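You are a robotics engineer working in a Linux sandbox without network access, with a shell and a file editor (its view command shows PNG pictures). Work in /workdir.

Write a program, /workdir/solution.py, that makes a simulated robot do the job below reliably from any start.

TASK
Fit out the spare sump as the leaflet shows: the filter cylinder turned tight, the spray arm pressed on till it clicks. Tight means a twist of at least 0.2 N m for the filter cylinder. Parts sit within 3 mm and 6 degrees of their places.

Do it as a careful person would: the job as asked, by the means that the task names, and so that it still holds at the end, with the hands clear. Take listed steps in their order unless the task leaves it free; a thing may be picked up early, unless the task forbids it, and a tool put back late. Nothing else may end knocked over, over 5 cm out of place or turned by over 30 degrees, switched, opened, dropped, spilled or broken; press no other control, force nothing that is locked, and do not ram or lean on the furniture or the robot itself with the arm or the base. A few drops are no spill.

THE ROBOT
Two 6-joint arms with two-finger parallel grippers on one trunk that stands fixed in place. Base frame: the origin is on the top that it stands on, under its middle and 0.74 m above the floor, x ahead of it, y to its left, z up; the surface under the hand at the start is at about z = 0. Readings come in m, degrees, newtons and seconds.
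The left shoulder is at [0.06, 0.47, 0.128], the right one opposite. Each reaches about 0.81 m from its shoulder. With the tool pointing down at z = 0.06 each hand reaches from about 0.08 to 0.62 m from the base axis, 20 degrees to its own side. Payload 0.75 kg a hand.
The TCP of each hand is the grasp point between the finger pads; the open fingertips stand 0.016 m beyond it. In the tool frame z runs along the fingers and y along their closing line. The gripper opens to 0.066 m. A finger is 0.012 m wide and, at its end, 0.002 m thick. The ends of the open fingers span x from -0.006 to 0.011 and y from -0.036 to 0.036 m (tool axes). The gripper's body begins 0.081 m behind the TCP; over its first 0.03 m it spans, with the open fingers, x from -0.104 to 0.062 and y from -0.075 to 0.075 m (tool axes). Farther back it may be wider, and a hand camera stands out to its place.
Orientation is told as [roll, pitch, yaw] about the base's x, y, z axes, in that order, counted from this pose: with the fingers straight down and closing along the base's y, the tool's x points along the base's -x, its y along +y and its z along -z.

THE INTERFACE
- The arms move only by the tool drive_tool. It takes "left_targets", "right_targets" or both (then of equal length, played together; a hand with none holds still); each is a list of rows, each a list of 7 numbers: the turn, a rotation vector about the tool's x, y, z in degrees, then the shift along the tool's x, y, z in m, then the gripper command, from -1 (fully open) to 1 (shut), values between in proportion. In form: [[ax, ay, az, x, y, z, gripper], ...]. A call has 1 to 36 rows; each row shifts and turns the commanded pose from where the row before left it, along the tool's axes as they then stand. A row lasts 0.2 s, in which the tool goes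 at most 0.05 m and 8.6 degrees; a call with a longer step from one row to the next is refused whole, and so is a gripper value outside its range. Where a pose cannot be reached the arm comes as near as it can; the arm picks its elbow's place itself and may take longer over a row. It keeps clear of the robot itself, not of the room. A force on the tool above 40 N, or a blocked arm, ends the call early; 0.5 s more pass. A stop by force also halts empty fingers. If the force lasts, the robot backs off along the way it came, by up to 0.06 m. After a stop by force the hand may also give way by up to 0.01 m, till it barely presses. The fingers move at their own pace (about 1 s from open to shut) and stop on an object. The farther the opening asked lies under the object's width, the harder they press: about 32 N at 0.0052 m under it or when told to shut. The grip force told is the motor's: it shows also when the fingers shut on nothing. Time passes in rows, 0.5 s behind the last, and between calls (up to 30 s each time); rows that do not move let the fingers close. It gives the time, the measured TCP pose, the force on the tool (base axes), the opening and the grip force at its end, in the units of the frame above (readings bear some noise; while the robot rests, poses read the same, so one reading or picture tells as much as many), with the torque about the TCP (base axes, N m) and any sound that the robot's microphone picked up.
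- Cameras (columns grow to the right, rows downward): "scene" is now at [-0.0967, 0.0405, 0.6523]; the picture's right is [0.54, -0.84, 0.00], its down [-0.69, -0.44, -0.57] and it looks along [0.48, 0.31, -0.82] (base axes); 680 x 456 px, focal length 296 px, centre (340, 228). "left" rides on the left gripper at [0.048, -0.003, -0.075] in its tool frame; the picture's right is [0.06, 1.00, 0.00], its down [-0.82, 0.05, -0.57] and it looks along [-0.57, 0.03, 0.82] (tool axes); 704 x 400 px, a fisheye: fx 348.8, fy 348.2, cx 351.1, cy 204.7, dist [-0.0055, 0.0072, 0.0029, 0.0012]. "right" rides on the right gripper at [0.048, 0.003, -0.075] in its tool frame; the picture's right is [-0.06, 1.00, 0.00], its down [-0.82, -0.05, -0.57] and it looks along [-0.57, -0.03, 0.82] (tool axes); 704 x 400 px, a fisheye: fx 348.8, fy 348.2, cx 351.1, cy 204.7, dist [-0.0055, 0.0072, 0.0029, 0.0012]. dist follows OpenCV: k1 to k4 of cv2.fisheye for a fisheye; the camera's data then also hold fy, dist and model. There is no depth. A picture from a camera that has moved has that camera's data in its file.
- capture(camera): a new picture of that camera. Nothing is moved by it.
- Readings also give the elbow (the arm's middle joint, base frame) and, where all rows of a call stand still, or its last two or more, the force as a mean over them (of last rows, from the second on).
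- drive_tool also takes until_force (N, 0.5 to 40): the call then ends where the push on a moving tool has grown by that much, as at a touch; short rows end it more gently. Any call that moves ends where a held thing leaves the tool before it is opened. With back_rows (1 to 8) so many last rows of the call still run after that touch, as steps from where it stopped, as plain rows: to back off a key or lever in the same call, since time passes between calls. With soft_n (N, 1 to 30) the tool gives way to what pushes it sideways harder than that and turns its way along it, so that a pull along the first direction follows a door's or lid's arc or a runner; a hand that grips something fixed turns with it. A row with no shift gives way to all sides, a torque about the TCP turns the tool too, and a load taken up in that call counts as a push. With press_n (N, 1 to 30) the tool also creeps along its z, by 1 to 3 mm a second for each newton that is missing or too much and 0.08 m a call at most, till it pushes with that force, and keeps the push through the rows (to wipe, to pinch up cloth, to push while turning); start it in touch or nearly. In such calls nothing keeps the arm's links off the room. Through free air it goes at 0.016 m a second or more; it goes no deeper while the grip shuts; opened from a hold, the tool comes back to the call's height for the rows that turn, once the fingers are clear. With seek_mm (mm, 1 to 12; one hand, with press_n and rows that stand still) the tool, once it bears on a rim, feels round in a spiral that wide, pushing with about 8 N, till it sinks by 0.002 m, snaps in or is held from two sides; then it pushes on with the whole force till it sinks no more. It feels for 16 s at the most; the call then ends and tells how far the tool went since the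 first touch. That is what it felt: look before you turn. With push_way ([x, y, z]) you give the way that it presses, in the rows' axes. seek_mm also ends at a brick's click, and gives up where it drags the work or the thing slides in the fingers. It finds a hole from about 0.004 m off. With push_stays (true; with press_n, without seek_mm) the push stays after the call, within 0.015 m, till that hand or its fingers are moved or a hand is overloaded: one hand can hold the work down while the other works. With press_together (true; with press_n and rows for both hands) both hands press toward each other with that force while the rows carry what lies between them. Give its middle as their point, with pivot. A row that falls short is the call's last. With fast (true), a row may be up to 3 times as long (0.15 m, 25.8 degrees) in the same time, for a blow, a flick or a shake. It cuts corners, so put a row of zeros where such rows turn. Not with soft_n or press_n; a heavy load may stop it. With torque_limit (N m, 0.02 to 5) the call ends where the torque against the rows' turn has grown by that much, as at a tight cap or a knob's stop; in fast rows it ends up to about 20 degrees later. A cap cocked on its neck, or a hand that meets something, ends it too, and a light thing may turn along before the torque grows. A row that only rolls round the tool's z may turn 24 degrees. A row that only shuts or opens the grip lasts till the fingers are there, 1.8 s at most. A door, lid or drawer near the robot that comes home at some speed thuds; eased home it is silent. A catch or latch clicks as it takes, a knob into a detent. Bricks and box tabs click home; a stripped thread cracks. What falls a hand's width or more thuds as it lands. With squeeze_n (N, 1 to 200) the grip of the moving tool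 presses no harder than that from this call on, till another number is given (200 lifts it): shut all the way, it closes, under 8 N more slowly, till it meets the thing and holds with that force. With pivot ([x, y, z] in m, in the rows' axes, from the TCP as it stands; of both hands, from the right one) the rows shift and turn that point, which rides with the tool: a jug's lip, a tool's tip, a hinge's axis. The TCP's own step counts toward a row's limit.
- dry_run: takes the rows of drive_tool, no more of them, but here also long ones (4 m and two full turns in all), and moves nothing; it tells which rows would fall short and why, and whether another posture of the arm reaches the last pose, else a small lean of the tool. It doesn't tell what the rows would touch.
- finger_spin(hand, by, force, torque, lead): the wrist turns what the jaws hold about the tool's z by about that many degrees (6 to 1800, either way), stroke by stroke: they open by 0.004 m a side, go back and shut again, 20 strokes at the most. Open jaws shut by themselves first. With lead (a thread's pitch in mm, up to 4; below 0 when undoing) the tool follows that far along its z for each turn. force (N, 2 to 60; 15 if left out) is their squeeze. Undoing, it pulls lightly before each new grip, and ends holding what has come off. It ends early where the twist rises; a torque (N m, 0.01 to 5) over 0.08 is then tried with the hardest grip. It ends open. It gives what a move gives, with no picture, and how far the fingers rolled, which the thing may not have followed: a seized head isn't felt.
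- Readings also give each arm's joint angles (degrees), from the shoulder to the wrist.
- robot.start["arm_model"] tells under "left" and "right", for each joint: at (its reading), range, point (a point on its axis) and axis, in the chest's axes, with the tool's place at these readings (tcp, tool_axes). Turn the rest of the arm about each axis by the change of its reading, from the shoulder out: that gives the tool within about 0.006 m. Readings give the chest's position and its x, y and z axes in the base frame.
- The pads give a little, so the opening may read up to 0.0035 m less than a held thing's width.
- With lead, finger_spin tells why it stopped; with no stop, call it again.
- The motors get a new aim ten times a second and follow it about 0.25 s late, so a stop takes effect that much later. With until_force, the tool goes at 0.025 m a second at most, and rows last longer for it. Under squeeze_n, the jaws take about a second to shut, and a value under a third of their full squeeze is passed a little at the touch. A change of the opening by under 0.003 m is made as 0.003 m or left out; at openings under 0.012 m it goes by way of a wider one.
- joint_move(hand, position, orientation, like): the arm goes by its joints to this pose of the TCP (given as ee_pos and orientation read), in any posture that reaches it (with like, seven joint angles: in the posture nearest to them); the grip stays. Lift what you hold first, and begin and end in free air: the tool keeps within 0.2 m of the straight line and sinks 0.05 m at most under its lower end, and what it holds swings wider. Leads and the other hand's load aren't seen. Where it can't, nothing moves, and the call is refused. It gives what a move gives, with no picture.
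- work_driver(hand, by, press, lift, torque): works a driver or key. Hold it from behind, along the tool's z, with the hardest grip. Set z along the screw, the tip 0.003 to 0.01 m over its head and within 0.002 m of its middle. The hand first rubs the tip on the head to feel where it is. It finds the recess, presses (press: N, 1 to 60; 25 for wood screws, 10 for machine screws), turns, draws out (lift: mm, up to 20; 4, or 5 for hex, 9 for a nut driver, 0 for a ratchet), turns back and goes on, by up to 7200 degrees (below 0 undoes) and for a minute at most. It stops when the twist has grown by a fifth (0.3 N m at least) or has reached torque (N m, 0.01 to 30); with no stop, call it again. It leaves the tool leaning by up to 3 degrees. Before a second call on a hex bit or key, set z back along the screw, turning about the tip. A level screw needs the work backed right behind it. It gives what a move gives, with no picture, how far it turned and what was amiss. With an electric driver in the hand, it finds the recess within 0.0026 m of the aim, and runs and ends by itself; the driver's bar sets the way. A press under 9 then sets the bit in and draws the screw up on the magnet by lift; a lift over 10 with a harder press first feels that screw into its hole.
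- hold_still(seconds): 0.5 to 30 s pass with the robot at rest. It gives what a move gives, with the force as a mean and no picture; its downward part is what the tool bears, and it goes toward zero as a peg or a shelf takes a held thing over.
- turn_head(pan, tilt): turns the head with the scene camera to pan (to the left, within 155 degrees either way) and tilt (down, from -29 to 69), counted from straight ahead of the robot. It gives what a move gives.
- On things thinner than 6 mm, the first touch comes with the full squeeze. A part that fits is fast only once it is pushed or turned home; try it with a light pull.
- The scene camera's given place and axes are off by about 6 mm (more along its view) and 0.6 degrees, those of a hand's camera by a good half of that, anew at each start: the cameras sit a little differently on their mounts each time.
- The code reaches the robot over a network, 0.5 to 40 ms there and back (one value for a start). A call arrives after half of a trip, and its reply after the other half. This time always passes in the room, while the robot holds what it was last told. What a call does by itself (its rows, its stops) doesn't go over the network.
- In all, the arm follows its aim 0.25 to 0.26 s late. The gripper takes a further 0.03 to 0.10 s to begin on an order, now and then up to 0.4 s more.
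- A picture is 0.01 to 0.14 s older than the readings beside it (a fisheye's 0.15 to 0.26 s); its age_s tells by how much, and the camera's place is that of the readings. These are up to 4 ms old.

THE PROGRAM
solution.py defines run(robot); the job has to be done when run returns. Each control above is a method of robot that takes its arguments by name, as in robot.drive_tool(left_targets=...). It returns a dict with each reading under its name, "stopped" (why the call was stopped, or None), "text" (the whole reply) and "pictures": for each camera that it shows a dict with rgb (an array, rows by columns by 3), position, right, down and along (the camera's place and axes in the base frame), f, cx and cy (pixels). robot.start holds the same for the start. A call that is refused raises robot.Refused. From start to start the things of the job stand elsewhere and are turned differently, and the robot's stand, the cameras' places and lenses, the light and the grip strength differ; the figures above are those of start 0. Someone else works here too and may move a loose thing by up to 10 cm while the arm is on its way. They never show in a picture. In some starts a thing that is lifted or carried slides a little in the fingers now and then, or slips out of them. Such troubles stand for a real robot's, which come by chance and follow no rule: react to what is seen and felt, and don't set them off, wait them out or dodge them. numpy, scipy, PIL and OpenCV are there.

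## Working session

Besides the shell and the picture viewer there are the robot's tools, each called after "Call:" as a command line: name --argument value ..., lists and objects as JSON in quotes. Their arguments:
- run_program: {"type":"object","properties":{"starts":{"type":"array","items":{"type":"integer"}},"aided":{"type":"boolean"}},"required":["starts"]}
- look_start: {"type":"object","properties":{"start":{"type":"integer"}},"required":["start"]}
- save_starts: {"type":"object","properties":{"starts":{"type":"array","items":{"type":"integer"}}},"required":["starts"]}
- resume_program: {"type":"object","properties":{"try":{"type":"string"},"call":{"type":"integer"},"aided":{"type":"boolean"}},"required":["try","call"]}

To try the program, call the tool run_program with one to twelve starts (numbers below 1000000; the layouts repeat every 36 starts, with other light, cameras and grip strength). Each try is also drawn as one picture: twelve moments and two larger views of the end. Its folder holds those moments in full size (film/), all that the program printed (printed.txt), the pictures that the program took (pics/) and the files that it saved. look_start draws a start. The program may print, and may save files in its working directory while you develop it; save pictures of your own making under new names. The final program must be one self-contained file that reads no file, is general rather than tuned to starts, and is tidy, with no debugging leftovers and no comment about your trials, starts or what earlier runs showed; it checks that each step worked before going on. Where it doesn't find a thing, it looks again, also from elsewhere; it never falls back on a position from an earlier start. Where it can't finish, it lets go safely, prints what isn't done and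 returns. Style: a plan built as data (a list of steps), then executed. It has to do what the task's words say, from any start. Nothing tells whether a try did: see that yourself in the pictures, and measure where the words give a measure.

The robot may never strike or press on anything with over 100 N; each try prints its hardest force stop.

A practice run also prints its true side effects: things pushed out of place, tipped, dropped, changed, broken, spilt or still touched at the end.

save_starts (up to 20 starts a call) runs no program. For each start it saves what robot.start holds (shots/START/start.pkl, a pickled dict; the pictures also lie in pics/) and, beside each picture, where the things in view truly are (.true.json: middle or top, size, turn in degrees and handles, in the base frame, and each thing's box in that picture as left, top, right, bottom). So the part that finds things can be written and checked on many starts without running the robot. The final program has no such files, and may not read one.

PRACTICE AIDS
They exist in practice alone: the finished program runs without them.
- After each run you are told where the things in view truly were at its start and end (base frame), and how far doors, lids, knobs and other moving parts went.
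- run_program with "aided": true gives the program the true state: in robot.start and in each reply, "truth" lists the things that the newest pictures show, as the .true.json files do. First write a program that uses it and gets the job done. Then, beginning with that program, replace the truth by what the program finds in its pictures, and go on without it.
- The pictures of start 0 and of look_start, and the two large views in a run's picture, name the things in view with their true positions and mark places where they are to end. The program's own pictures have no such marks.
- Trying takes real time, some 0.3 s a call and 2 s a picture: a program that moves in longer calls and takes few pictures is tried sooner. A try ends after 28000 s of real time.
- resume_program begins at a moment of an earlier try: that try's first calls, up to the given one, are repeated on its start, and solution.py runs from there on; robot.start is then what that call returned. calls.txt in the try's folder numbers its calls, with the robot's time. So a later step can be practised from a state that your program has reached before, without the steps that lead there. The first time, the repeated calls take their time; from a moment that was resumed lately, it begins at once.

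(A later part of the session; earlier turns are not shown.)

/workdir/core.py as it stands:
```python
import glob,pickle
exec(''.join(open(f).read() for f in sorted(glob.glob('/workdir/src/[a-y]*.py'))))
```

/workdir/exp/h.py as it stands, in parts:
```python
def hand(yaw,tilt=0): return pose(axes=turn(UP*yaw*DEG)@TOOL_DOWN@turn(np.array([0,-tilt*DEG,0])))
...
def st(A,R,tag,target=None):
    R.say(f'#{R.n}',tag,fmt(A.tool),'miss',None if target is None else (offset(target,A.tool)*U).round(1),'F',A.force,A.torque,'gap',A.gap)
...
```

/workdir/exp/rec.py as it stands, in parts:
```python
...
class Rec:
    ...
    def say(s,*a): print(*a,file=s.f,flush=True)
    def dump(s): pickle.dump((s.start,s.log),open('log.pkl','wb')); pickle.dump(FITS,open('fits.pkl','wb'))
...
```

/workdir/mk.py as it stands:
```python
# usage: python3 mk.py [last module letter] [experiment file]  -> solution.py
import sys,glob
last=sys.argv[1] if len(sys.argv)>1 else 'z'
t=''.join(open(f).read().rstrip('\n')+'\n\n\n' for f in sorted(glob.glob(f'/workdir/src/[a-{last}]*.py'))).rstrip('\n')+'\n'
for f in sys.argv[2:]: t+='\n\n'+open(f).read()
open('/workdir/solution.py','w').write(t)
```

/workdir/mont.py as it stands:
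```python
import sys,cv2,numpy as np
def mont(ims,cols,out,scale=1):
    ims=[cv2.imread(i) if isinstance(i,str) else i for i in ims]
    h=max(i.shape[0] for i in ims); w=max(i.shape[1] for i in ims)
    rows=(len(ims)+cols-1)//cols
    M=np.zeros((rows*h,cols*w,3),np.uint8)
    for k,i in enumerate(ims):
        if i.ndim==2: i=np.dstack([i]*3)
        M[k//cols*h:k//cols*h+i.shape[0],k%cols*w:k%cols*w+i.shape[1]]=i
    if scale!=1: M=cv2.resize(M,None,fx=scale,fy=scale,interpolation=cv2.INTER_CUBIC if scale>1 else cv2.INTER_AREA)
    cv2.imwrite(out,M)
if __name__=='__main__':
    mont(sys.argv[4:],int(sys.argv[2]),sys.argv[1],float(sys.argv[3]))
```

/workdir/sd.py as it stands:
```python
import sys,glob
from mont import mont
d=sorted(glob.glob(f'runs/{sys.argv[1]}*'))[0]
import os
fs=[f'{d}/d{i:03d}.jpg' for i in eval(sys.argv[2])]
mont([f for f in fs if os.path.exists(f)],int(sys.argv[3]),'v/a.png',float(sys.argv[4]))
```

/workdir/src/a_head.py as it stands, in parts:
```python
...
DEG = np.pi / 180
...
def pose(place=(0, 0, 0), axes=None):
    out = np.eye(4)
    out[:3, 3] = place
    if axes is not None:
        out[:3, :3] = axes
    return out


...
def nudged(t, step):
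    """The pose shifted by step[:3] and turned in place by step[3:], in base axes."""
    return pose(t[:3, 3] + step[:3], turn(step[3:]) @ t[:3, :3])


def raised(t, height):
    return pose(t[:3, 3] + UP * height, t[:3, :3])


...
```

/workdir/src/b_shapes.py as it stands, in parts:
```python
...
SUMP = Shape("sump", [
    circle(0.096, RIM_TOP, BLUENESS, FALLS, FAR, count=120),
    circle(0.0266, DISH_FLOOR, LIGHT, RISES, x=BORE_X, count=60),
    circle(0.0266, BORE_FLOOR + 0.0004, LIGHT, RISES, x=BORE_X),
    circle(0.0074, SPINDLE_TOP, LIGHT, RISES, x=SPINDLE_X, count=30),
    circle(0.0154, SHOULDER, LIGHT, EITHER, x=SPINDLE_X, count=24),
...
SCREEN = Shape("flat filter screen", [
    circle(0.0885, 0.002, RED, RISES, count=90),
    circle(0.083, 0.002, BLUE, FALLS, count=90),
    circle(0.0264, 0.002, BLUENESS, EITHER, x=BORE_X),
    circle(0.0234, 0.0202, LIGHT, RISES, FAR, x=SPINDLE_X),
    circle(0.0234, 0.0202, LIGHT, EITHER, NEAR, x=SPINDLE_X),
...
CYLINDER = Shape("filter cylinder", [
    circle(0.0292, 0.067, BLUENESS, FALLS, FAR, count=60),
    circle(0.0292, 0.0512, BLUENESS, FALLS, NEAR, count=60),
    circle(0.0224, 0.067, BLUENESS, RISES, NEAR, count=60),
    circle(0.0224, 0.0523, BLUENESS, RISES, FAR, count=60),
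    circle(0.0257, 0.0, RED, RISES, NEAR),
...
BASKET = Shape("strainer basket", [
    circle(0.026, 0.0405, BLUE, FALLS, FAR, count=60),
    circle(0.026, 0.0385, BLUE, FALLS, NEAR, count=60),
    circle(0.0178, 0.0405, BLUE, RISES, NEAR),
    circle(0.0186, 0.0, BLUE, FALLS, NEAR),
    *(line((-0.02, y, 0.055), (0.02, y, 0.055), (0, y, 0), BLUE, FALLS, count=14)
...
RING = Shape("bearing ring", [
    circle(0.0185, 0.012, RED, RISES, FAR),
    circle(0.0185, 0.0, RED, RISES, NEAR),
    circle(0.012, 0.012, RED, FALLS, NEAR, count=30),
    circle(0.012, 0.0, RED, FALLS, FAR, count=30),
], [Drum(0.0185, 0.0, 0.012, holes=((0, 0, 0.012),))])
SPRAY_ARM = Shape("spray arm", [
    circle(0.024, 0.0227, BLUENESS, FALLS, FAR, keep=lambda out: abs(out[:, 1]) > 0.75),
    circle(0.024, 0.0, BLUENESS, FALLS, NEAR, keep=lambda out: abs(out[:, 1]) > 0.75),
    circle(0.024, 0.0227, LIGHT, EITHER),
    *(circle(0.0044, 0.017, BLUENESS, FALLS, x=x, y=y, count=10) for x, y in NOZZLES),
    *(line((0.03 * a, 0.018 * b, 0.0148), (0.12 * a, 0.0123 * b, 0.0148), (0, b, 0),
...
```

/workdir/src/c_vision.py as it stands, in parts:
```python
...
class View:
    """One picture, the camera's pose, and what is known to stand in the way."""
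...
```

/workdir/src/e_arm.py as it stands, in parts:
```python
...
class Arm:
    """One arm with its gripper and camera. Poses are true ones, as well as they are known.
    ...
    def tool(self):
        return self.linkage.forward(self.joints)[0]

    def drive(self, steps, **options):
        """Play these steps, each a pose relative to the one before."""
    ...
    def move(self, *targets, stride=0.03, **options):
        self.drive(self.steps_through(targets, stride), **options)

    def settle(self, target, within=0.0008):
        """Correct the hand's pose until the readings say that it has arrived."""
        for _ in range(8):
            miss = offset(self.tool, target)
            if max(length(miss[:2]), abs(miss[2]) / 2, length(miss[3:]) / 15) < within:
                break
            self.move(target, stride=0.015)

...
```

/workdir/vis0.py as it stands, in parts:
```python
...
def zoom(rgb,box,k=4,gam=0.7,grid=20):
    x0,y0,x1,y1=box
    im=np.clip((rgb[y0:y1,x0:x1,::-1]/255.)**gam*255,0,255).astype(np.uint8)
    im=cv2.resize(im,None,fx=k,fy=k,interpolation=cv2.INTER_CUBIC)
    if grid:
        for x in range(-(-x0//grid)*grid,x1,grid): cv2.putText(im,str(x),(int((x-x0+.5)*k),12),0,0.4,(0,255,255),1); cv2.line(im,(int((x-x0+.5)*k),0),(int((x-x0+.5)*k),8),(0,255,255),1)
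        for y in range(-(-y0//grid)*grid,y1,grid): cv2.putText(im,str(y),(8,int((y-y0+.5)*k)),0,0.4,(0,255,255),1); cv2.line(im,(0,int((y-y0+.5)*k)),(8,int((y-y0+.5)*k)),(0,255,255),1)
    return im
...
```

```bash
cd /workdir && cat runs/015*/log.txt | cut -c1-260
```

```text
   d0 look sump 0.83 1.0 103 [ 309.5 -157.4   -0.2] z[-0.2 -0.1] yaw-89.9 slack [-0.6 -0.3  0.3  4.6  1.2 -1.8]
#19 shut [ 309.4 -196.9   94.1] z[0.3 0.1] yaw-60.1 miss [ 0.6 -0.3  0.4  0.1 -0.1 -0.2] F [5.1 5.6 0.2] [-0.17  0.32 -0.06] gap 0.0578
#20 drive_tool {'torque_limit': 0.25} None []
#20 turned [ 310.3 -197.5   92.6] z[0.5 0.2] yaw-164.3 miss None F [ 5.4  5.  -4.8] [-0.39 -0.11  0.17] gap 0.0578
[(0.058, 136.0)]
#28 shut [ 308.7 -196.    93.1] z[0.3 0.3] yaw-59.8 miss [-0.1  0.6  0.6  0.2 -0.2  0.1] F [4.9 4.8 0.5] [0.01 0.28 0.  ] gap 0.0559
#29 drive_tool {'torque_limit': 0.25} stopped in row 11 (right hand): the torque grew by the amount asked; the commanded pose is now the measured one []
#29 turned [ 309.6 -196.    92.6] z[0.6 0.4] yaw-90.5 miss None F [ 0.5  0.9 -0.5] [-0.08  0.35 -0.21] gap 0.0559
[(0.058, 105.0)]
#30 more [ 309.7 -195.9   92.6] z[0.6 0.4] yaw-90.9 miss None F [ 1.8 -0.3  0.7] [0.08 0.47 0.33] gap 0.0559
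[(0.058, 104.0)]
#31 more [ 309.7 -195.9   92.6] z[0.5 0.4] yaw-92.7 miss None F [2.6 1.  1. ] [-0.09  0.74  0.36] gap 0.0559
[(0.058, 103.0)]
#32 more [ 309.8 -195.9   92.5] z[0.6 0.4] yaw-94.7 miss None F [3.2 1.  0.8] [-0.07  0.84  0.37] gap 0.0559
[(0.058, 101.0)]
#33 more [ 309.8 -195.9   92.5] z[0.6 0.4] yaw-96.7 miss None F [2.9 0.9 1.7] [-0.06  0.91  0.41] gap 0.0559
[(0.058, 99.0)]
#34 more [ 309.9 -195.9   92.5] z[0.6 0.4] yaw-98.8 miss None F [2.9 1.  0.4] [-0.05  0.82  0.44] gap 0.0559
[(0.058, 96.0)]
#35 more [ 310.  -196.    92.5] z[0.6 0.4] yaw-100.0 miss None F [ 2.6  0.6 -0.1] [-0.19  0.27  0.42] gap 0.0559
[(0.058, 95.0)]
#36 more [ 310.  -196.    92.4] z[0.7 0.4] yaw-102.5 miss None F [2.6 1.9 1. ] [-0.08  0.67  0.4 ] gap 0.0559
[(0.058, 93.0)]
#37 more [ 310.1 -195.9   92.4] z[0.7 0.4] yaw-102.8 miss None F [3.  0.5 0. ] [0.02 0.43 1.23] gap 0.0559
[(0.058, 92.0)]
   d1 look filter cylinder 0.95 0.84 96 [ 309.7 -197.4   23.8] z[-0.1 -0.1] yaw-89.8 slack [-0.6 -0.3  0.3  4.6  1.3 -1.8]
   d2 look strainer basket 0.98 0.97 90 [ 360.3 -483.1    1.2] z[-0.2 -0. ] yaw-73.0 slack [-0.6 -0.3  0.3  4.6  1.3 -1.8]
   d3 look strainer basket 0.97 0.88 81 [ 359.2 -483.7    0.5] z[-0.1  0. ] yaw-72.2 slack [-0.6 -0.3  0.3  4.6  1.3 -1.8]
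   d4 look strainer basket 0.97 0.86 76 [ 359.1 -483.7    0.3] z[-0.2  0. ] yaw-72.6 slack [-0.6 -0.3  0.3  4.6  1.4 -1.8]
#51 above [ 358.  -481.2   83.7] z[0.3 0. ] yaw-72.5 miss [ 0.1 -0.4 -0.6  0.  -0.1  0. ] F [ 4.1 -0.3  0.8] [-0.02  0.04 -0.06] gap 0.0399
#52 down [ 359.5 -481.4   61.3] z[ 0.3 -0.1] yaw-72.2 miss [ 1.4 -0.5  2.  -0.1 -0.1  0.3] F [1.7 0.7 2.6] [-0.02  0.05  0.02] gap 0.0399
#52 settled [ 359.5 -481.4   61.3] z[ 0.3 -0.1] yaw-72.2 miss [ 1.4 -0.5  2.  -0.1 -0.1  0.3] F [1.7 0.7 2.6] [-0.02  0.05  0.02] gap 0.0399
#53 shut [ 359.7 -482.1   60.5] z[ 0.4 -0.2] yaw-72.2 miss [ 1.6 -1.2  1.2 -0.2 -0.3  0.4] F [ 2.8 -1.   4.1] [0.04 0.09 0.  ] gap 0.0106
   d5 held strainer basket 0.77 0.91 53 [ 1.5  0.7  0.4 -0.5 -0.9  0.1] gap 0.0106 F [2.  0.  4.8]
   d6 held strainer basket 0.77 0.86 50 [-0.3  0.3  0.1  0.4  0.5  0.9] gap 0.0106 F [ 0.1 -0.4 -2.8]
   d7 held strainer basket 0.73 0.86 50 [ 0.8 -0.6 -0.1 -0.8 -1.2 -0.3] gap 0.0106 F [-2.7 -2.8 -1.9]
   d8 look sump 0.78 0.99 96 [ 309.2 -157.9   -0.7] z[-0.   0.1] yaw-90.0 slack [-0.6 -0.3  0.3  4.7  1.4 -1.8]
#63 over [ 310.2 -196.3  159.8] z[-1.3  0.8] yaw-89.9 miss [ 0.5  0.2 -0.5 -0.2 -0.   0.3] F [-0.7  0.8 -2. ] [-0.04  0.01 -0.02] gap 0.0106
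#64 h0.085 [ 313.8 -195.1  150.3] z[-0.7  1.7] yaw-90.4 miss [ 4.1  1.3  5.   0.7 -0.6 -0.3] F [-0.5  0.2  8.7] [-0.11  0.    0.  ] gap 0.0106
#65 h0.07 [ 311.8 -194.8  148.9] z[0.  2.5] yaw-90.3 miss [ 2.   1.7 18.5  1.5 -1.3 -0.2] F [-5.7 -5.3 32.5] [-0.23  0.15 -0.06] gap 0.011
   d9 held strainer basket 0.72 0.79 48 [ 1.4 -1.2  0.1 -1.3 -1.7 -0.1] gap 0.011 F [-5.1 -5.9 32.5]
   d10 look strainer basket 0.24 0.27 24 [ 309.4 -197.4   53.3] z[-0.2 -0.1] yaw-89.9 slack [-0.6 -0.3  0.3  4.7  1.4 -1.8]
   d11 look bearing ring 0.71 0.66 42 [ 267.2 -388.1    0.2] z[0.1 0. ] yaw5.1 slack [-0.6 -0.3  0.3  4.7  1.4 -1.8]
   d12 look bearing ring 0.74 0.56 37 [ 267.2 -388.8    0.3] z[ 0.1 -0. ] yaw3.5 slack [-0.6 -0.3  0.3  4.7  1.3 -1.8]
   d13 look bearing ring 0.77 0.58 38 [ 267.  -389.1    0.5] z[ 0.1 -0. ] yaw8.0 slack [-0.6 -0.3  0.3  4.6  1.3 -1.8]
#82 above [ 269.9 -388.2   42.8] z[-0.3  0.2] yaw-172.0 miss [-0.2  0.5 -0.7  0.2  0.2 -0. ] F [ 2.1  0.5 -1.2] [ 0.   -0.05 -0.01] gap 0.0551
#83 down [ 271.1 -389.3   18.4] z[0.2 0.1] yaw-171.8 miss [ 1.1 -0.6 -0.1  0.1 -0.3  0.2] F [1.  1.4 1.1] [ 0.    0.03 -0.07] gap 0.0551
#83 settled [ 271.1 -389.3   18.4] z[0.2 0.1] yaw-171.8 miss [ 1.1 -0.6 -0.1  0.1 -0.3  0.2] F [1.  1.4 1.1] [ 0.    0.03 -0.07] gap 0.0551
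#84 shut [ 270.7 -390.6   17.8] z[ 0.2 -0.2] yaw-171.7 miss [ 0.7 -2.  -0.6 -0.2 -0.2  0.3] F [ 0.  -0.8  4. ] [ 0.06 -0.1   0.03] gap 0.0365
   d14 held bearing ring 0.7 0.73 41 [-0.2 -0.7  1.9  0.2  0.2 -0. ] gap 0.0365 F [-2.7 -0.2  3.6]
   d15 held bearing ring 0.93 0.84 47 [-0.   0.   0.1  0.1  0.8  0. ] gap 0.0365 F [ 0.2 -0.6 -3.8]
   d16 held bearing ring 0.8 0.63 36 [ 1.2 -0.3 -1.3  1.1  1.4 -0.1] gap 0.0365 F [-2.  -3.1 -1.2]
   d17 look sump 0.46 0.69 49 [ 308.4 -157.7   -0.4] z[-0.  0.] yaw-89.9 slack [-0.6 -0.3  0.3  4.6  1.3 -1.8]
#95 over [ 310.9 -117.2  168.6] z[ 2.8 -1.6] yaw-179.9 miss [ 0.1 -0.3 -0.4 -0.1 -0.1 -0.2] F [ 2.8  3.5 -0.3] [ 0.05  0.01 -0.06] gap 0.0365
   d18 held bearing ring 0.76 0.68 38 [-1.1  0.3  1.  -0.7 -2.8  0. ] gap 0.0365 F [3.1 4.2 0.5]
#98 h0.145 [ 310.7 -116.4  162.7] z[ 2.7 -1.5] yaw-179.4 miss [-0.1  0.6  0.7  0.  -0.1  0.3] F [0.2 0.8 1.3] [-0.05 -0.01 -0.01] gap 0.0365
#99 h0.14 [ 310.9 -116.3  157.5] z[ 2.6 -1.6] yaw-179.3 miss [ 0.1  0.7  0.5 -0.1  0.   0.3] F [-0.3  0.6  1.7] [-0.05  0.01 -0.02] gap 0.0365
#100 h0.135 [ 310.5 -117.1  151.1] z[ 2.6 -1.5] yaw-179.4 miss [-0.3 -0.2 -0.9  0.   0.   0.2] F [0.9 1.3 1.6] [-0.05 -0.02  0.02] gap 0.0365
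#101 h0.125 [ 311.1 -117.1  144. ] z[ 2.6 -1.4] yaw-179.5 miss [ 0.3 -0.1  2.   0.1 -0.   0.1] F [ 0.2 -0.5  1.4] [-0.08  0.02  0.02] gap 0.0365
#102 h0.119 [ 311.1 -117.   134.2] z[ 2.5 -1.6] yaw-179.7 miss [ 0.3 -0.  -1.9 -0.1  0.2 -0. ] F [-1.  -1.9  2.5] [-0.13  0.08  0.06] gap 0.0365
#103 h0.116 [ 311.  -117.   133.6] z[ 2.5 -1.6] yaw-180.0 miss [ 0.2 -0.   0.6 -0.   0.1 -0.3] F [0.7 3.  2.7] [-0.09  0.11  0.02] gap 0.0365
#104 h0.113 [ 311.2 -117.2  133. ] z[ 2.7 -1.4] yaw-180.0 miss [ 0.5 -0.2  3.   0.2 -0.  -0.3] F [-2.1 -1.7 11.9] [-0.04  0.34 -0.04] gap 0.0365
   d19 held bearing ring 0.69 0.51 29 [-1.5  0.2  1.1 -0.7  0.8  0. ] gap 0.0365 F [-1.7 -1.9 11.7]
   d20 look bearing ring 0.91 0.62 26 [ 308.4 -117.1  115.7] z[0.1 0. ] yaw-87.6 slack [-0.6 -0.3  0.3  4.6  1.3 -1.8]
   d21 look spray arm 0.79 0.97 99 [ 351.  -314.8    0.3] z[ 0.2 -0.1] yaw-0.6 slack [-0.6 -0.3  0.3  4.6  1.3 -1.8]
   d22 look spray arm 0.81 0.92 105 [ 351.2 -315.6   -0.4] z[0.1 0.1] yaw-0.7 slack [-0.6 -0.3  0.3  4.6  1.3 -1.8]
   d23 look spray arm 0.8 0.9 106 [ 351.2 -315.5   -0.6] z[0.  0.1] yaw-0.7 slack [-0.6 -0.3  0.3  4.6  1.3 -1.8]
#121 above [ 354.3 -314.5   43.9] z[ 0.1 -0.1] yaw-159.8 miss [ 0.3 -0.1 -0.5 -0.  -0.2 -0.1] F [0.5 0.6 1.6] [-0.03  0.05  0.04] gap 0.06
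#122 down [ 354.4 -314.6   18.9] z[ 0.3 -0.2] yaw-160.0 miss [ 0.4 -0.2 -0.5 -0.1 -0.3 -0.3] F [ 0.9 -1.3  1.7] [-0.02  0.06  0.03] gap 0.06
#122 settled [ 354.4 -314.6   18.9] z[ 0.3 -0.2] yaw-160.0 miss [ 0.4 -0.2 -0.5 -0.1 -0.3 -0.3] F [ 0.9 -1.3  1.7] [-0.02  0.06  0.03] gap 0.06
#123 shut [ 353.5 -315.    17.5] z[-0.  -0.4] yaw-159.7 miss [-0.5 -0.6 -1.9 -0.3 -0.   0. ] F [0.5 0.6 3.7] [-0.13  0.03 -0.01] gap 0.0486
   d24 held spray arm 0.71 0.84 86 [ 1.3  0.2  1.4  0.2 -0.6 -0.1] gap 0.0486 F [1.2 1.1 3.1]
   d25 held spray arm 0.75 0.84 81 [ 0.   0.   0.   0.2 -0.2  0.1] gap 0.0483 F [ 0.8  0.3 -2.9]
   d26 held spray arm 0.72 0.8 84 [-0.1  0.2 -0.2  0.1  0.3 -0. ] gap 0.0483 F [-2.7 -3.5 -1.7]
   d27 look sump 0.71 1.0 34 [ 309.3 -157.5   -0.3] z[-0. -0.] yaw-89.9 slack [-0.6 -0.3  0.3  4.6  1.3 -1.8]
#134 over [ 308.3 -115.8  169.8] z[ 0.9 -0.4] yaw-69.1 miss [ 0.2 -0.4 -0.   0.2 -0.1  0.1] F [3.6 3.3 0.2] [-0.07 -0.01  0.  ] gap 0.0483
   d28 held spray arm 0.71 0.82 87 [-0.   0.   0.  -0.   0.1  0. ] gap 0.0483 F [ 3.3  3.5 -0.3]
#137 h0.145 [ 308.5 -115.2  164.3] z[ 0.8 -0.6] yaw-69.4 miss [ 0.4  0.2  1.4  0.   0.1 -0.3] F [0.3 0.2 0.4] [-0.08 -0.01  0.02] gap 0.0483
#138 h0.14 [ 307.9 -115.4  156.3] z[ 0.7 -0.7] yaw-69.5 miss [-0.2  0.  -1.6 -0.1  0.2 -0.4] F [0.8 1.8 1.5] [-0.08  0.07  0.03] gap 0.0483
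#139 h0.135 [ 307.9 -115.2  153.5] z[ 0.9 -0.7] yaw-69.0 miss [-0.3  0.3  0.6 -0.1  0.   0.2] F [-1.5  1.3  2.5] [-0.17  0.03 -0.12] gap 0.0483
#140 h0.132 [ 308.  -115.5  151.5] z[ 1.  -0.7] yaw-68.9 miss [-0.2 -0.1  1.7 -0.1 -0.1  0.3] F [-0.9  1.2  3.8] [-0.19  0.12 -0.01] gap 0.0483
#141 h0.129 [ 308.  -115.2  149.5] z[ 0.8 -0.4] yaw-69.2 miss [-0.1  0.2  2.7  0.2  0.1  0. ] F [-1.4 -0.7  8. ] [-0.16  0.16 -0.11] gap 0.0483
#142 h0.126 [ 307.9 -115.2  149.3] z[1. 0.] yaw-69.3 miss [-0.2  0.2  5.4  0.6 -0.1 -0.1] F [-3.9  0.1 15. ] [-0.38  0.43 -0.09] gap 0.0483
   d29 held spray arm 0.44 0.67 62 [-0.2 -0.5 -0.1 -3.9 -1.   1.3] gap 0.0483 F [-3.8 -2.5 14.5]
#145 press [ 307.8 -115.2  149. ] z[1.3 0.4] yaw-69.3 miss [-0.4  0.2  3.2  1.1 -0.4 -0.1] F [-5.4 -1.6 17.4] [-0.42  0.4  -0.16] gap 0.0483
#146 press [ 307.5 -115.   148.8] z[1.3 0.5] yaw-69.3 miss [-0.7  0.4  3.   1.1 -0.4 -0.2] F [-6.4 -2.9 20.5] [-0.42  0.4  -0.2 ] gap 0.0483
#147 press [ 307.6 -115.1  147.7] z[1.4 0.7] yaw-69.4 miss [-0.6  0.3  1.9  1.3 -0.5 -0.2] F [-6.3 -3.9 23. ] [-0.5   0.51 -0.14] gap 0.0483
#148 press [ 307.4 -114.8  146.6] z[1.4 0.8] yaw-69.4 miss [-0.7  0.6  0.8  1.4 -0.5 -0.2] F [-7.3 -5.2 24.7] [-0.38  0.53 -0.08] gap 0.0483
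#149 press [ 307.4 -114.8  146.6] z[1.4 0.8] yaw-69.4 miss [-0.7  0.6  0.8  1.4 -0.5 -0.2] F [-9.2 -6.2 27.1] [-0.53  0.62 -0.15] gap 0.0483
#150 press [ 307.3 -114.8  144.1] z[1.5 1. ] yaw-69.7 miss [-0.9  0.7 -1.7  1.6 -0.6 -0.6] F [-9.8 -7.  26.9] [-0.43  0.47 -0.23] gap 0.0483
   d30 held spray arm 0.43 0.45 40 [-2.  -0.2  0.1 -1.6 -0.4  0.4] gap 0.0479 F [-9.5 -7.5 26.8]
   d31 look spray arm 0.49 0.35 37 [ 309.1 -117.5  127.7] z[-0. -0.] yaw-89.9 slack [-0.6 -0.3  0.3  4.6  1.3 -1.8]
```

```bash
cd /workdir && python3 sd.py 015 "[4,7,8,9,10,13,16,18,20,23,28,29,30,31]" 3 0.72
```

```text
(no output)
```

View /workdir/v/a.png

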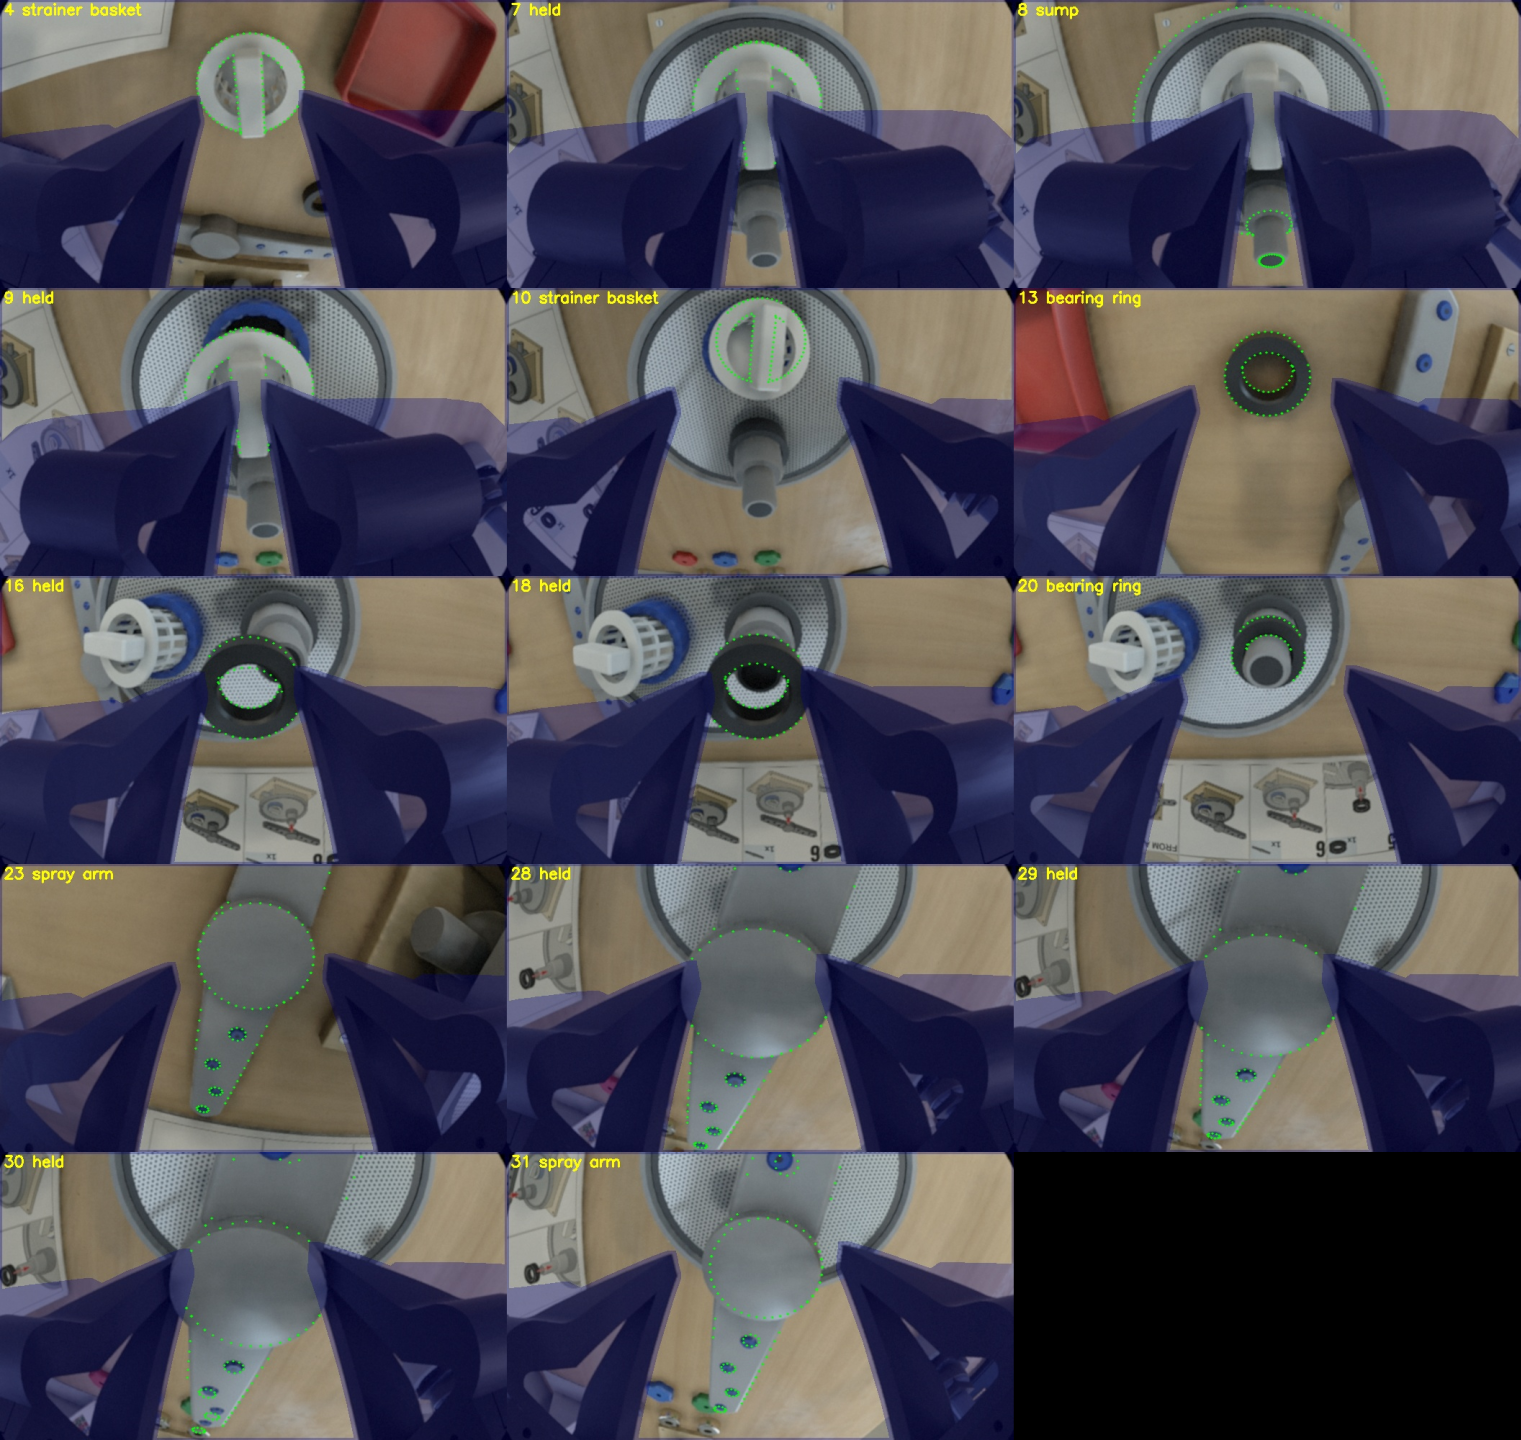

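```bash
cd /workdir && cat > fitsio.py <<'EOF'
from core import *
SH={s.name:s for s in (SUMP,SCREEN,CYLINDER,BASKET,RING,SPRAY_ARM)}
def load(run):
    out=[]
    for tag,rgb,cam,f,c,fe,us,items in pickle.load(open(sorted(glob.glob(f'runs/{run}*'))[0]+'/fits.pkl','rb')):
        v=View(dict(rgb=rgb,right=cam[:3,0],down=cam[:3,1],along=cam[:3,2],position=cam[:3,3],f=f[0],fy=f[1],cx=c[0]+.5,cy=c[1]+.5,dist=fe,model='fisheye' if fe is not None else None))
        v.usable=np.unpackbits(us)[:v.usable.size].reshape(v.usable.shape).astype(bool)
        out.append((tag,v,[(SH[n],p,[(SH[o],q) for o,q in ot]) for n,p,ot in items]))
    return out
EOF
python3 - <<'EOF'
from fitsio import *
from vis0 import zoom
from mont import mont
F=load('015')
a=zoom(F[16][1].rgb,(100,10,320,180),4); b=zoom(F[18][1].rgb,(80,20,300,190),4); c=zoom(F[2][1].rgb,(250,0,470,170),4); d=zoom(F[6][1].rgb,(240,30,460,200),4)
mont([a,b,c,d],2,'v/a.png')
EOF
```

```text
(no output)
```

View /workdir/v/a.png

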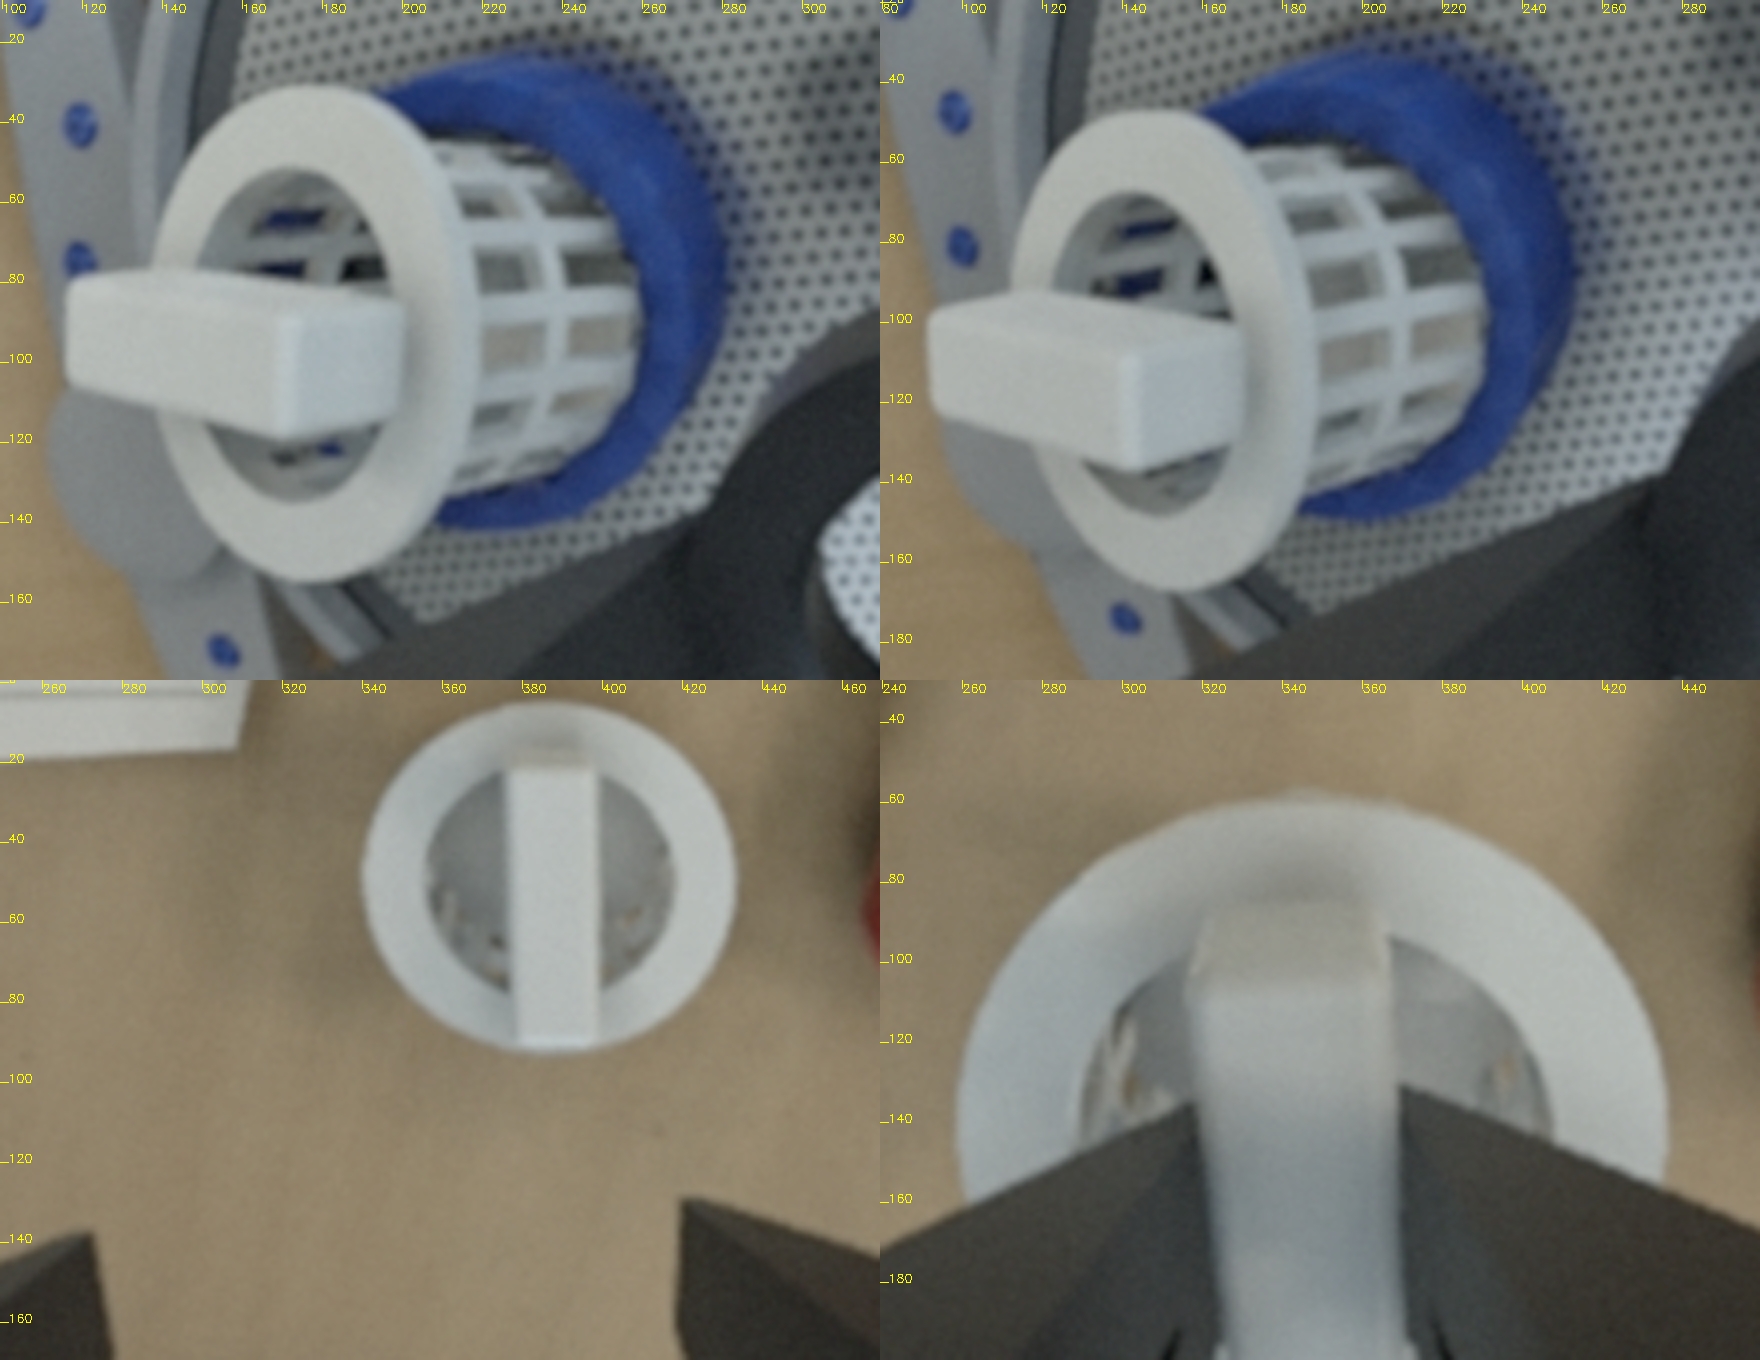

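```bash
cd /workdir && sed -n '150,160p' runs/015*/calls.txt; cat > exp/e7.py <<'EOF'
def body(R):
    A=Arm(R,'right'); A.slack=np.array([-0.6,-0.3,0.3,4.7,1.4,-1.8])*DEG; A.doubt*=.02; A.opening=0
    T0=pose((.3097,-.1965,.160))@hand(90)
    def tr(): return [(t['centre'],t['yaw'],t['tilt']) for t in R.capture(camera='right')['truth'] if t['name']=='strainer basket']
    R.say(tr())
    for dx,dy in ((0,0),(2,0),(-2,0),(0,2),(0,-2),(3,3),(-3,-3)):
        T=nudged(T0,np.r_[dx,dy,0,0,0,0]*1e-3); A.move(T,stride=.01); A.settle(T); st(A,R,f'=== over {dx} {dy}',T); R.say(tr())
        A.move(raised(T,-.02),stride=.003,until_force=5); st(A,R,'touch',T); R.say(tr())
        if A.reply['stopped']:
            t=A.reply['t']; A.drive([np.eye(4)]*5,press_n=6,seek_mm=5); st(A,R,'seek',T); R.say(tr(),A.reply['t']-t)
        A.move(raised(A.tool,.16-A.tool[2,3]),stride=.008)
def run(robot):
    R=Rec(robot)
    try: body(R)
    finally: R.dump()
EOF
python3 mk.py e exp/rec.py exp/h.py exp/e7.py
```

```text
150 169.5 s hold_still
151 169.6 s capture
152 170.9 s drive_tool
153 173.5 s drive_tool
154 174.5 s hold_still
155 174.5 s capture
156 175.6 s drive_tool
157 176.7 s drive_tool
158 178.2 s drive_tool
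159 179.3 s hold_still
160 179.3 s capture
```

Call:
resume_program --try "015_start2" --call 156 --aided true

```text
start 2: the program ran to its end; ended at 325 s after 65 calls; force stops 0; side effects: sump basket is still touched; picture: runs/016_start2/film.png
truly, at the start (base frame, m): flat filter screen middle [0.289, 0.066, 0.011], turned 171.0 degrees; bearing ring middle [0.275, -0.395, 0.006], turned -15.0 degrees; strainer basket middle [0.365, -0.492, 0.028], turned -73.0 degrees; short spray arm middle [0.36, -0.323, 0.013], turned -1.0 degrees; filter cylinder middle [0.45, -0.415, 0.034], turned -75.0 degrees; thumb nut middle [0.26, -0.651, 0.124], turned -90.0 degrees; leaflet middle [0.618, 0.525, 0.133], turned -90.0 degrees; scrap tray middle [0.26, -0.537, 0.013], turned -92.0 degrees; chrome cover middle [0.385, 0.31, 0.011], turned 90.0 degrees; stem cap middle [0.24, 0.465, 0.008], turned 90.0 degrees; chrome cover middle [0.465, 0.307, 0.011], turned 90.0 degrees; pump housing middle [0.247, -0.705, 0.111], turned -90.0 degrees; chrome cover middle [0.305, 0.307, 0.011], turned 90.0 degrees; thumb nut middle [0.26, -0.759, 0.124], turned -90.0 degrees; blue handwheel middle [0.406, 0.222, 0.008], turned -90.0 degrees; green handwheel middle [0.32, 0.222, 0.008], turned -56.0 degrees
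truly, at the end (base frame, m): flat filter screen middle [0.32, -0.164, 0.083], turned -89.0 degrees; bearing ring middle [0.275, -0.395, 0.006], turned -15.0 degrees; strainer basket middle [0.318, -0.209, 0.128], turned -90.0 degrees; short spray arm middle [0.36, -0.323, 0.013], turned -1.0 degrees; filter cylinder middle [0.32, -0.205, 0.058], turned 93.0 degrees; leaflet middle [0.619, -0.165, 0.133], turned -90.0 degrees; leaflet middle [0.618, 0.525, 0.133], turned -90.0 degrees; chrome cover middle [0.385, 0.31, 0.011], turned 90.0 degrees; stem cap middle [0.24, 0.465, 0.008], turned 90.0 degrees; chrome cover middle [0.465, 0.307, 0.011], turned 90.0 degrees; chrome cover middle [0.305, 0.307, 0.011], turned 90.0 degrees; scrap tray middle [0.26, -0.537, 0.013], turned -92.0 degrees; blue handwheel middle [0.406, 0.222, 0.008], turned -90.0 degrees; green handwheel middle [0.32, 0.222, 0.008], turned -56.0 degrees; red handwheel middle [0.492, 0.222, 0.008], turned -73.0 degrees; thumb nut middle [0.26, -0.651, 0.124], turned -90.0 degrees
```

```bash
cd /workdir && cat runs/016*/log.txt | cut -c1-360
```

```text
[([0.32, -0.204, 0.128], -90.0, 2)]
#4 === over 0 0 [ 309.6 -196.6  158.9] z[-0.2 -0.3] yaw-90.0 miss [-0.1 -0.1 -1.1 -0.3  0.2  0. ] F [-0.6 -0.3  0.1] [ 0.05 -0.06 -0.08] gap 0.0106
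[([0.32, -0.205, 0.127], -90.0, 0)]
#6 drive_tool {'until_force': 5} stopped in row 7 (right hand): the force on the tool changed by as much as was asked; the commanded pose now lies on the row's line, as far along as the tool got []
#6 touch [ 309.5 -197.1  142.8] z[-0.  -0.4] yaw-89.8 miss [ -0.2  -0.6 -17.2  -0.4   0.    0.2] F [-0.4  0.  -2.6] [ 0.08 -0.02 -0.02] gap 0.0106
[([0.32, -0.205, 0.111], -90.0, 0)]
#8 drive_tool {'press_n': 6, 'seek_mm': 5} None ['the right tool went since the first touch: [-0.0009, -0.0022, 0.0005]']
#8 seek [ 309.2 -198.9  115.4] z[0.4 1.4] yaw-87.6 miss [ -0.5  -2.4 -44.6   1.4  -0.4   2.4] F [1.8 8.6 5.8] [-0.06  0.09 -0.05] gap 0.0106
[([0.32, -0.206, 0.083], -88.0, 2)] 19.80000000000001
#12 === over 2 0 [ 312.2 -196.   160.3] z[-0.1 -0. ] yaw-89.9 miss [ 0.5  0.5  0.3 -0.   0.1  0.1] F [-3.  -2.7 -1.6] [-0.03  0.04  0.03] gap 0.011
[([0.323, -0.201, 0.129], -91.0, 9)]
#14 drive_tool {'until_force': 5} stopped in row 7 (right hand): the force on the tool changed by as much as was asked; the commanded pose now lies on the row's line, as far along as the tool got []
#14 touch [ 314.3 -194.   150. ] z[0.4 0.3] yaw-90.1 miss [  2.6   2.5 -10.    0.3  -0.4  -0.1] F [-0.1  0.4  2.5] [ 0.04 -0.01  0.  ] gap 0.011
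[([0.326, -0.198, 0.119], -91.0, 9)]
#16 drive_tool {'press_n': 6, 'seek_mm': 5} None ['the right tool went since the first touch: [-0.0015, -0.0033, -0.0018]']
#16 seek [ 311.9 -198.5  147.9] z[-0.4 -0.4] yaw-91.6 miss [  0.2  -2.  -12.1  -0.4   0.4  -1.6] F [-5.8 -6.8  8.7] [-0.19  0.21  0.  ] gap 0.0106
[([0.323, -0.203, 0.117], -92.0, 7)] 17.30000000000001
#25 === over -2 0 [ 307.4 -196.7  161. ] z[-0.2  0.1] yaw-90.2 miss [-0.3 -0.2  1.   0.1  0.2 -0.2] F [-2.8 -1.8 -0.7] [-0.06  0.   -0.01] gap 0.0106
[([0.318, -0.202, 0.13], -91.0, 8)]
#27 drive_tool {'until_force': 5} stopped in row 7 (right hand): the force on the tool changed by as much as was asked; the commanded pose now lies on the row's line, as far along as the tool got []
#27 touch [ 310.4 -196.6  148.2] z[0.2 0.1] yaw-90.3 miss [  2.7  -0.1 -11.8   0.1  -0.2  -0.3] F [ 0.2 -0.6  0.9] [ 0.07 -0.02 -0.04] gap 0.0106
[([0.321, -0.202, 0.117], -91.0, 8)]
#29 drive_tool {'press_n': 6, 'seek_mm': 5} stopped in row 5 (right hand): it sank and bears again, or is held from two sides; the commanded pose is now the measured one ['the right tool went since the first touch: [-0.0007, -0.0054, -0.019]']
#29 seek [ 309.  -202.3  129. ] z[-0.1  0.3] yaw-90.4 miss [  1.3  -5.8 -31.    0.3   0.1  -0.4] F [1.2 2.1 2.9] [-0.34  0.04  0.02] gap 0.0106
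[([0.32, -0.207, 0.098], -91.0, 8)] 12.899999999999977
#34 === over 0 2 [ 310.  -194.   160.7] z[ 0.  -0.1] yaw-90.0 miss [ 0.3  0.5  0.7 -0.1 -0.   0. ] F [-0.3  1.  -0.1] [ 0.05 -0.02  0.  ] gap 0.0106
[([0.321, -0.199, 0.13], -90.0, 8)]
#36 drive_tool {'until_force': 5} stopped in row 7 (right hand): the force on the tool changed by as much as was asked; the commanded pose now lies on the row's line, as far along as the tool got []
#36 touch [ 312.5 -193.7  149.5] z[0.4 0.2] yaw-90.3 miss [  2.8   0.8 -10.5   0.2  -0.4  -0.3] F [-1.1 -0.6  1.8] [0.04 0.02 0.01] gap 0.0106
[([0.324, -0.198, 0.119], -91.0, 8)]
#38 drive_tool {'press_n': 6, 'seek_mm': 5} stopped in row 5 (right hand): it sank and bears again, or is held from two sides; the commanded pose is now the measured one ['the right tool went since the first touch: [-0.0016, -0.0078, -0.0197]']
#38 seek [ 310.1 -202.5  129.5] z[-0.9  0.1] yaw-90.3 miss [  0.4  -8.  -30.5   0.1   0.9  -0.3] F [0.8 1.5 1.6] [-0.18  0.07  0.01] gap 0.0106
[([0.32, -0.207, 0.099], -91.0, 8)] 18.900000000000006
#43 === over 0 -2 [ 310.  -198.9  160.1] z[-0.1  0.1] yaw-90.3 miss [ 0.3 -0.4  0.1  0.1  0.1 -0.3] F [-2.7 -2.4 -1.7] [ 0.04 -0.07 -0.08] gap 0.0106
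[([0.321, -0.204, 0.129], -91.0, 8)]
#45 drive_tool {'until_force': 5} stopped in row 7 (right hand): the force on the tool changed by as much as was asked; the commanded pose now lies on the row's line, as far along as the tool got []
#45 touch [ 310.4 -200.3  147.9] z[-0.5 -0.2] yaw-90.3 miss [  0.7  -1.8 -12.1  -0.2   0.5  -0.3] F [-1.2  0.  -1. ] [-0.02  0.02 -0.03] gap 0.0106
[([0.321, -0.205, 0.117], -91.0, 8)]
#47 drive_tool {'press_n': 6, 'seek_mm': 5} stopped in row 5 (right hand): it sank and bears again, or is held from two sides; the commanded pose is now the measured one ['the right tool went since the first touch: [-0.0022, -0.0025, -0.0193]']
#47 seek [ 309.5 -201.8  128.2] z[-0.3 -0.4] yaw-90.4 miss [ -0.2  -3.3 -31.8  -0.4   0.3  -0.4] F [ 0.   0.7 -0.9] [-0.07 -0.06  0.03] gap 0.0106
[([0.32, -0.207, 0.097], -91.0, 8)] 9.599999999999966
#52 === over 3 3 [ 312.8 -193.2  159.8] z[0.2 0.2] yaw-89.9 miss [ 0.1  0.3 -0.2  0.2 -0.2  0.1] F [3.7 3.1 0. ] [-0.07  0.02 -0.04] gap 0.0106
[([0.324, -0.198, 0.129], -90.0, 9)]
#54 drive_tool {'until_force': 5} stopped in row 6 (right hand): the force on the tool changed by as much as was asked; the commanded pose now lies on the row's line, as far along as the tool got []
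#54 touch [ 311.6 -193.8  149.6] z[-0.2 -0.1] yaw-89.8 miss [ -1.1  -0.3 -10.4  -0.1   0.2   0.2] F [-1.3 -2.2 -0.9] [ 0.04 -0.03  0.  ] gap 0.0106
[([0.322, -0.199, 0.119], -90.0, 8)]
#56 drive_tool {'press_n': 6, 'seek_mm': 5} None ['the right tool went since the first touch: [-0.0018, -0.0053, -0.002]']
#56 seek [ 310.9 -198.   147.4] z[-0.1 -0.3] yaw-90.3 miss [ -1.8  -4.5 -12.6  -0.3   0.1  -0.3] F [ 0.3 -0.1  6.9] [-0.18  0.1  -0.07] gap 0.0106
[([0.322, -0.203, 0.117], -91.0, 8)] 17.400000000000034
#59 === over -3 -3 [ 306.4 -199.4  160.1] z[-0.3 -0. ] yaw-90.1 miss [-0.3  0.1  0.1 -0.   0.3 -0.1] F [ 2.2  1.4 -0.6] [ 0.   -0.06  0.01] gap 0.0106
[([0.317, -0.205, 0.13], -91.0, 8)]
#61 drive_tool {'until_force': 5} stopped in row 7 (right hand): the force on the tool changed by as much as was asked; the commanded pose now lies on the row's line, as far along as the tool got []
#61 touch [ 308.8 -197.8  146.8] z[0.4 0.3] yaw-89.9 miss [  2.1   1.7 -13.2   0.3  -0.4   0.1] F [0.  0.5 1. ] [ 0.12 -0.04  0.03] gap 0.0106
[([0.32, -0.202, 0.116], -90.0, 8)]
#63 drive_tool {'press_n': 6, 'seek_mm': 5} stopped in row 5 (right hand): it sank and bears again, or is held from two sides; the commanded pose is now the measured one ['the right tool went since the first touch: [0.0013, -0.0035, -0.0196]']
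#63 seek [ 309.9 -201.6  127.3] z[ 0.2 -0.7] yaw-89.2 miss [  3.2  -2.1 -32.7  -0.7  -0.2   0.8] F [0.8 2.5 3.8] [-0.34  0.07  0.07] gap 0.011
[([0.32, -0.207, 0.097], -89.0, 8)] 12.199999999999989
```

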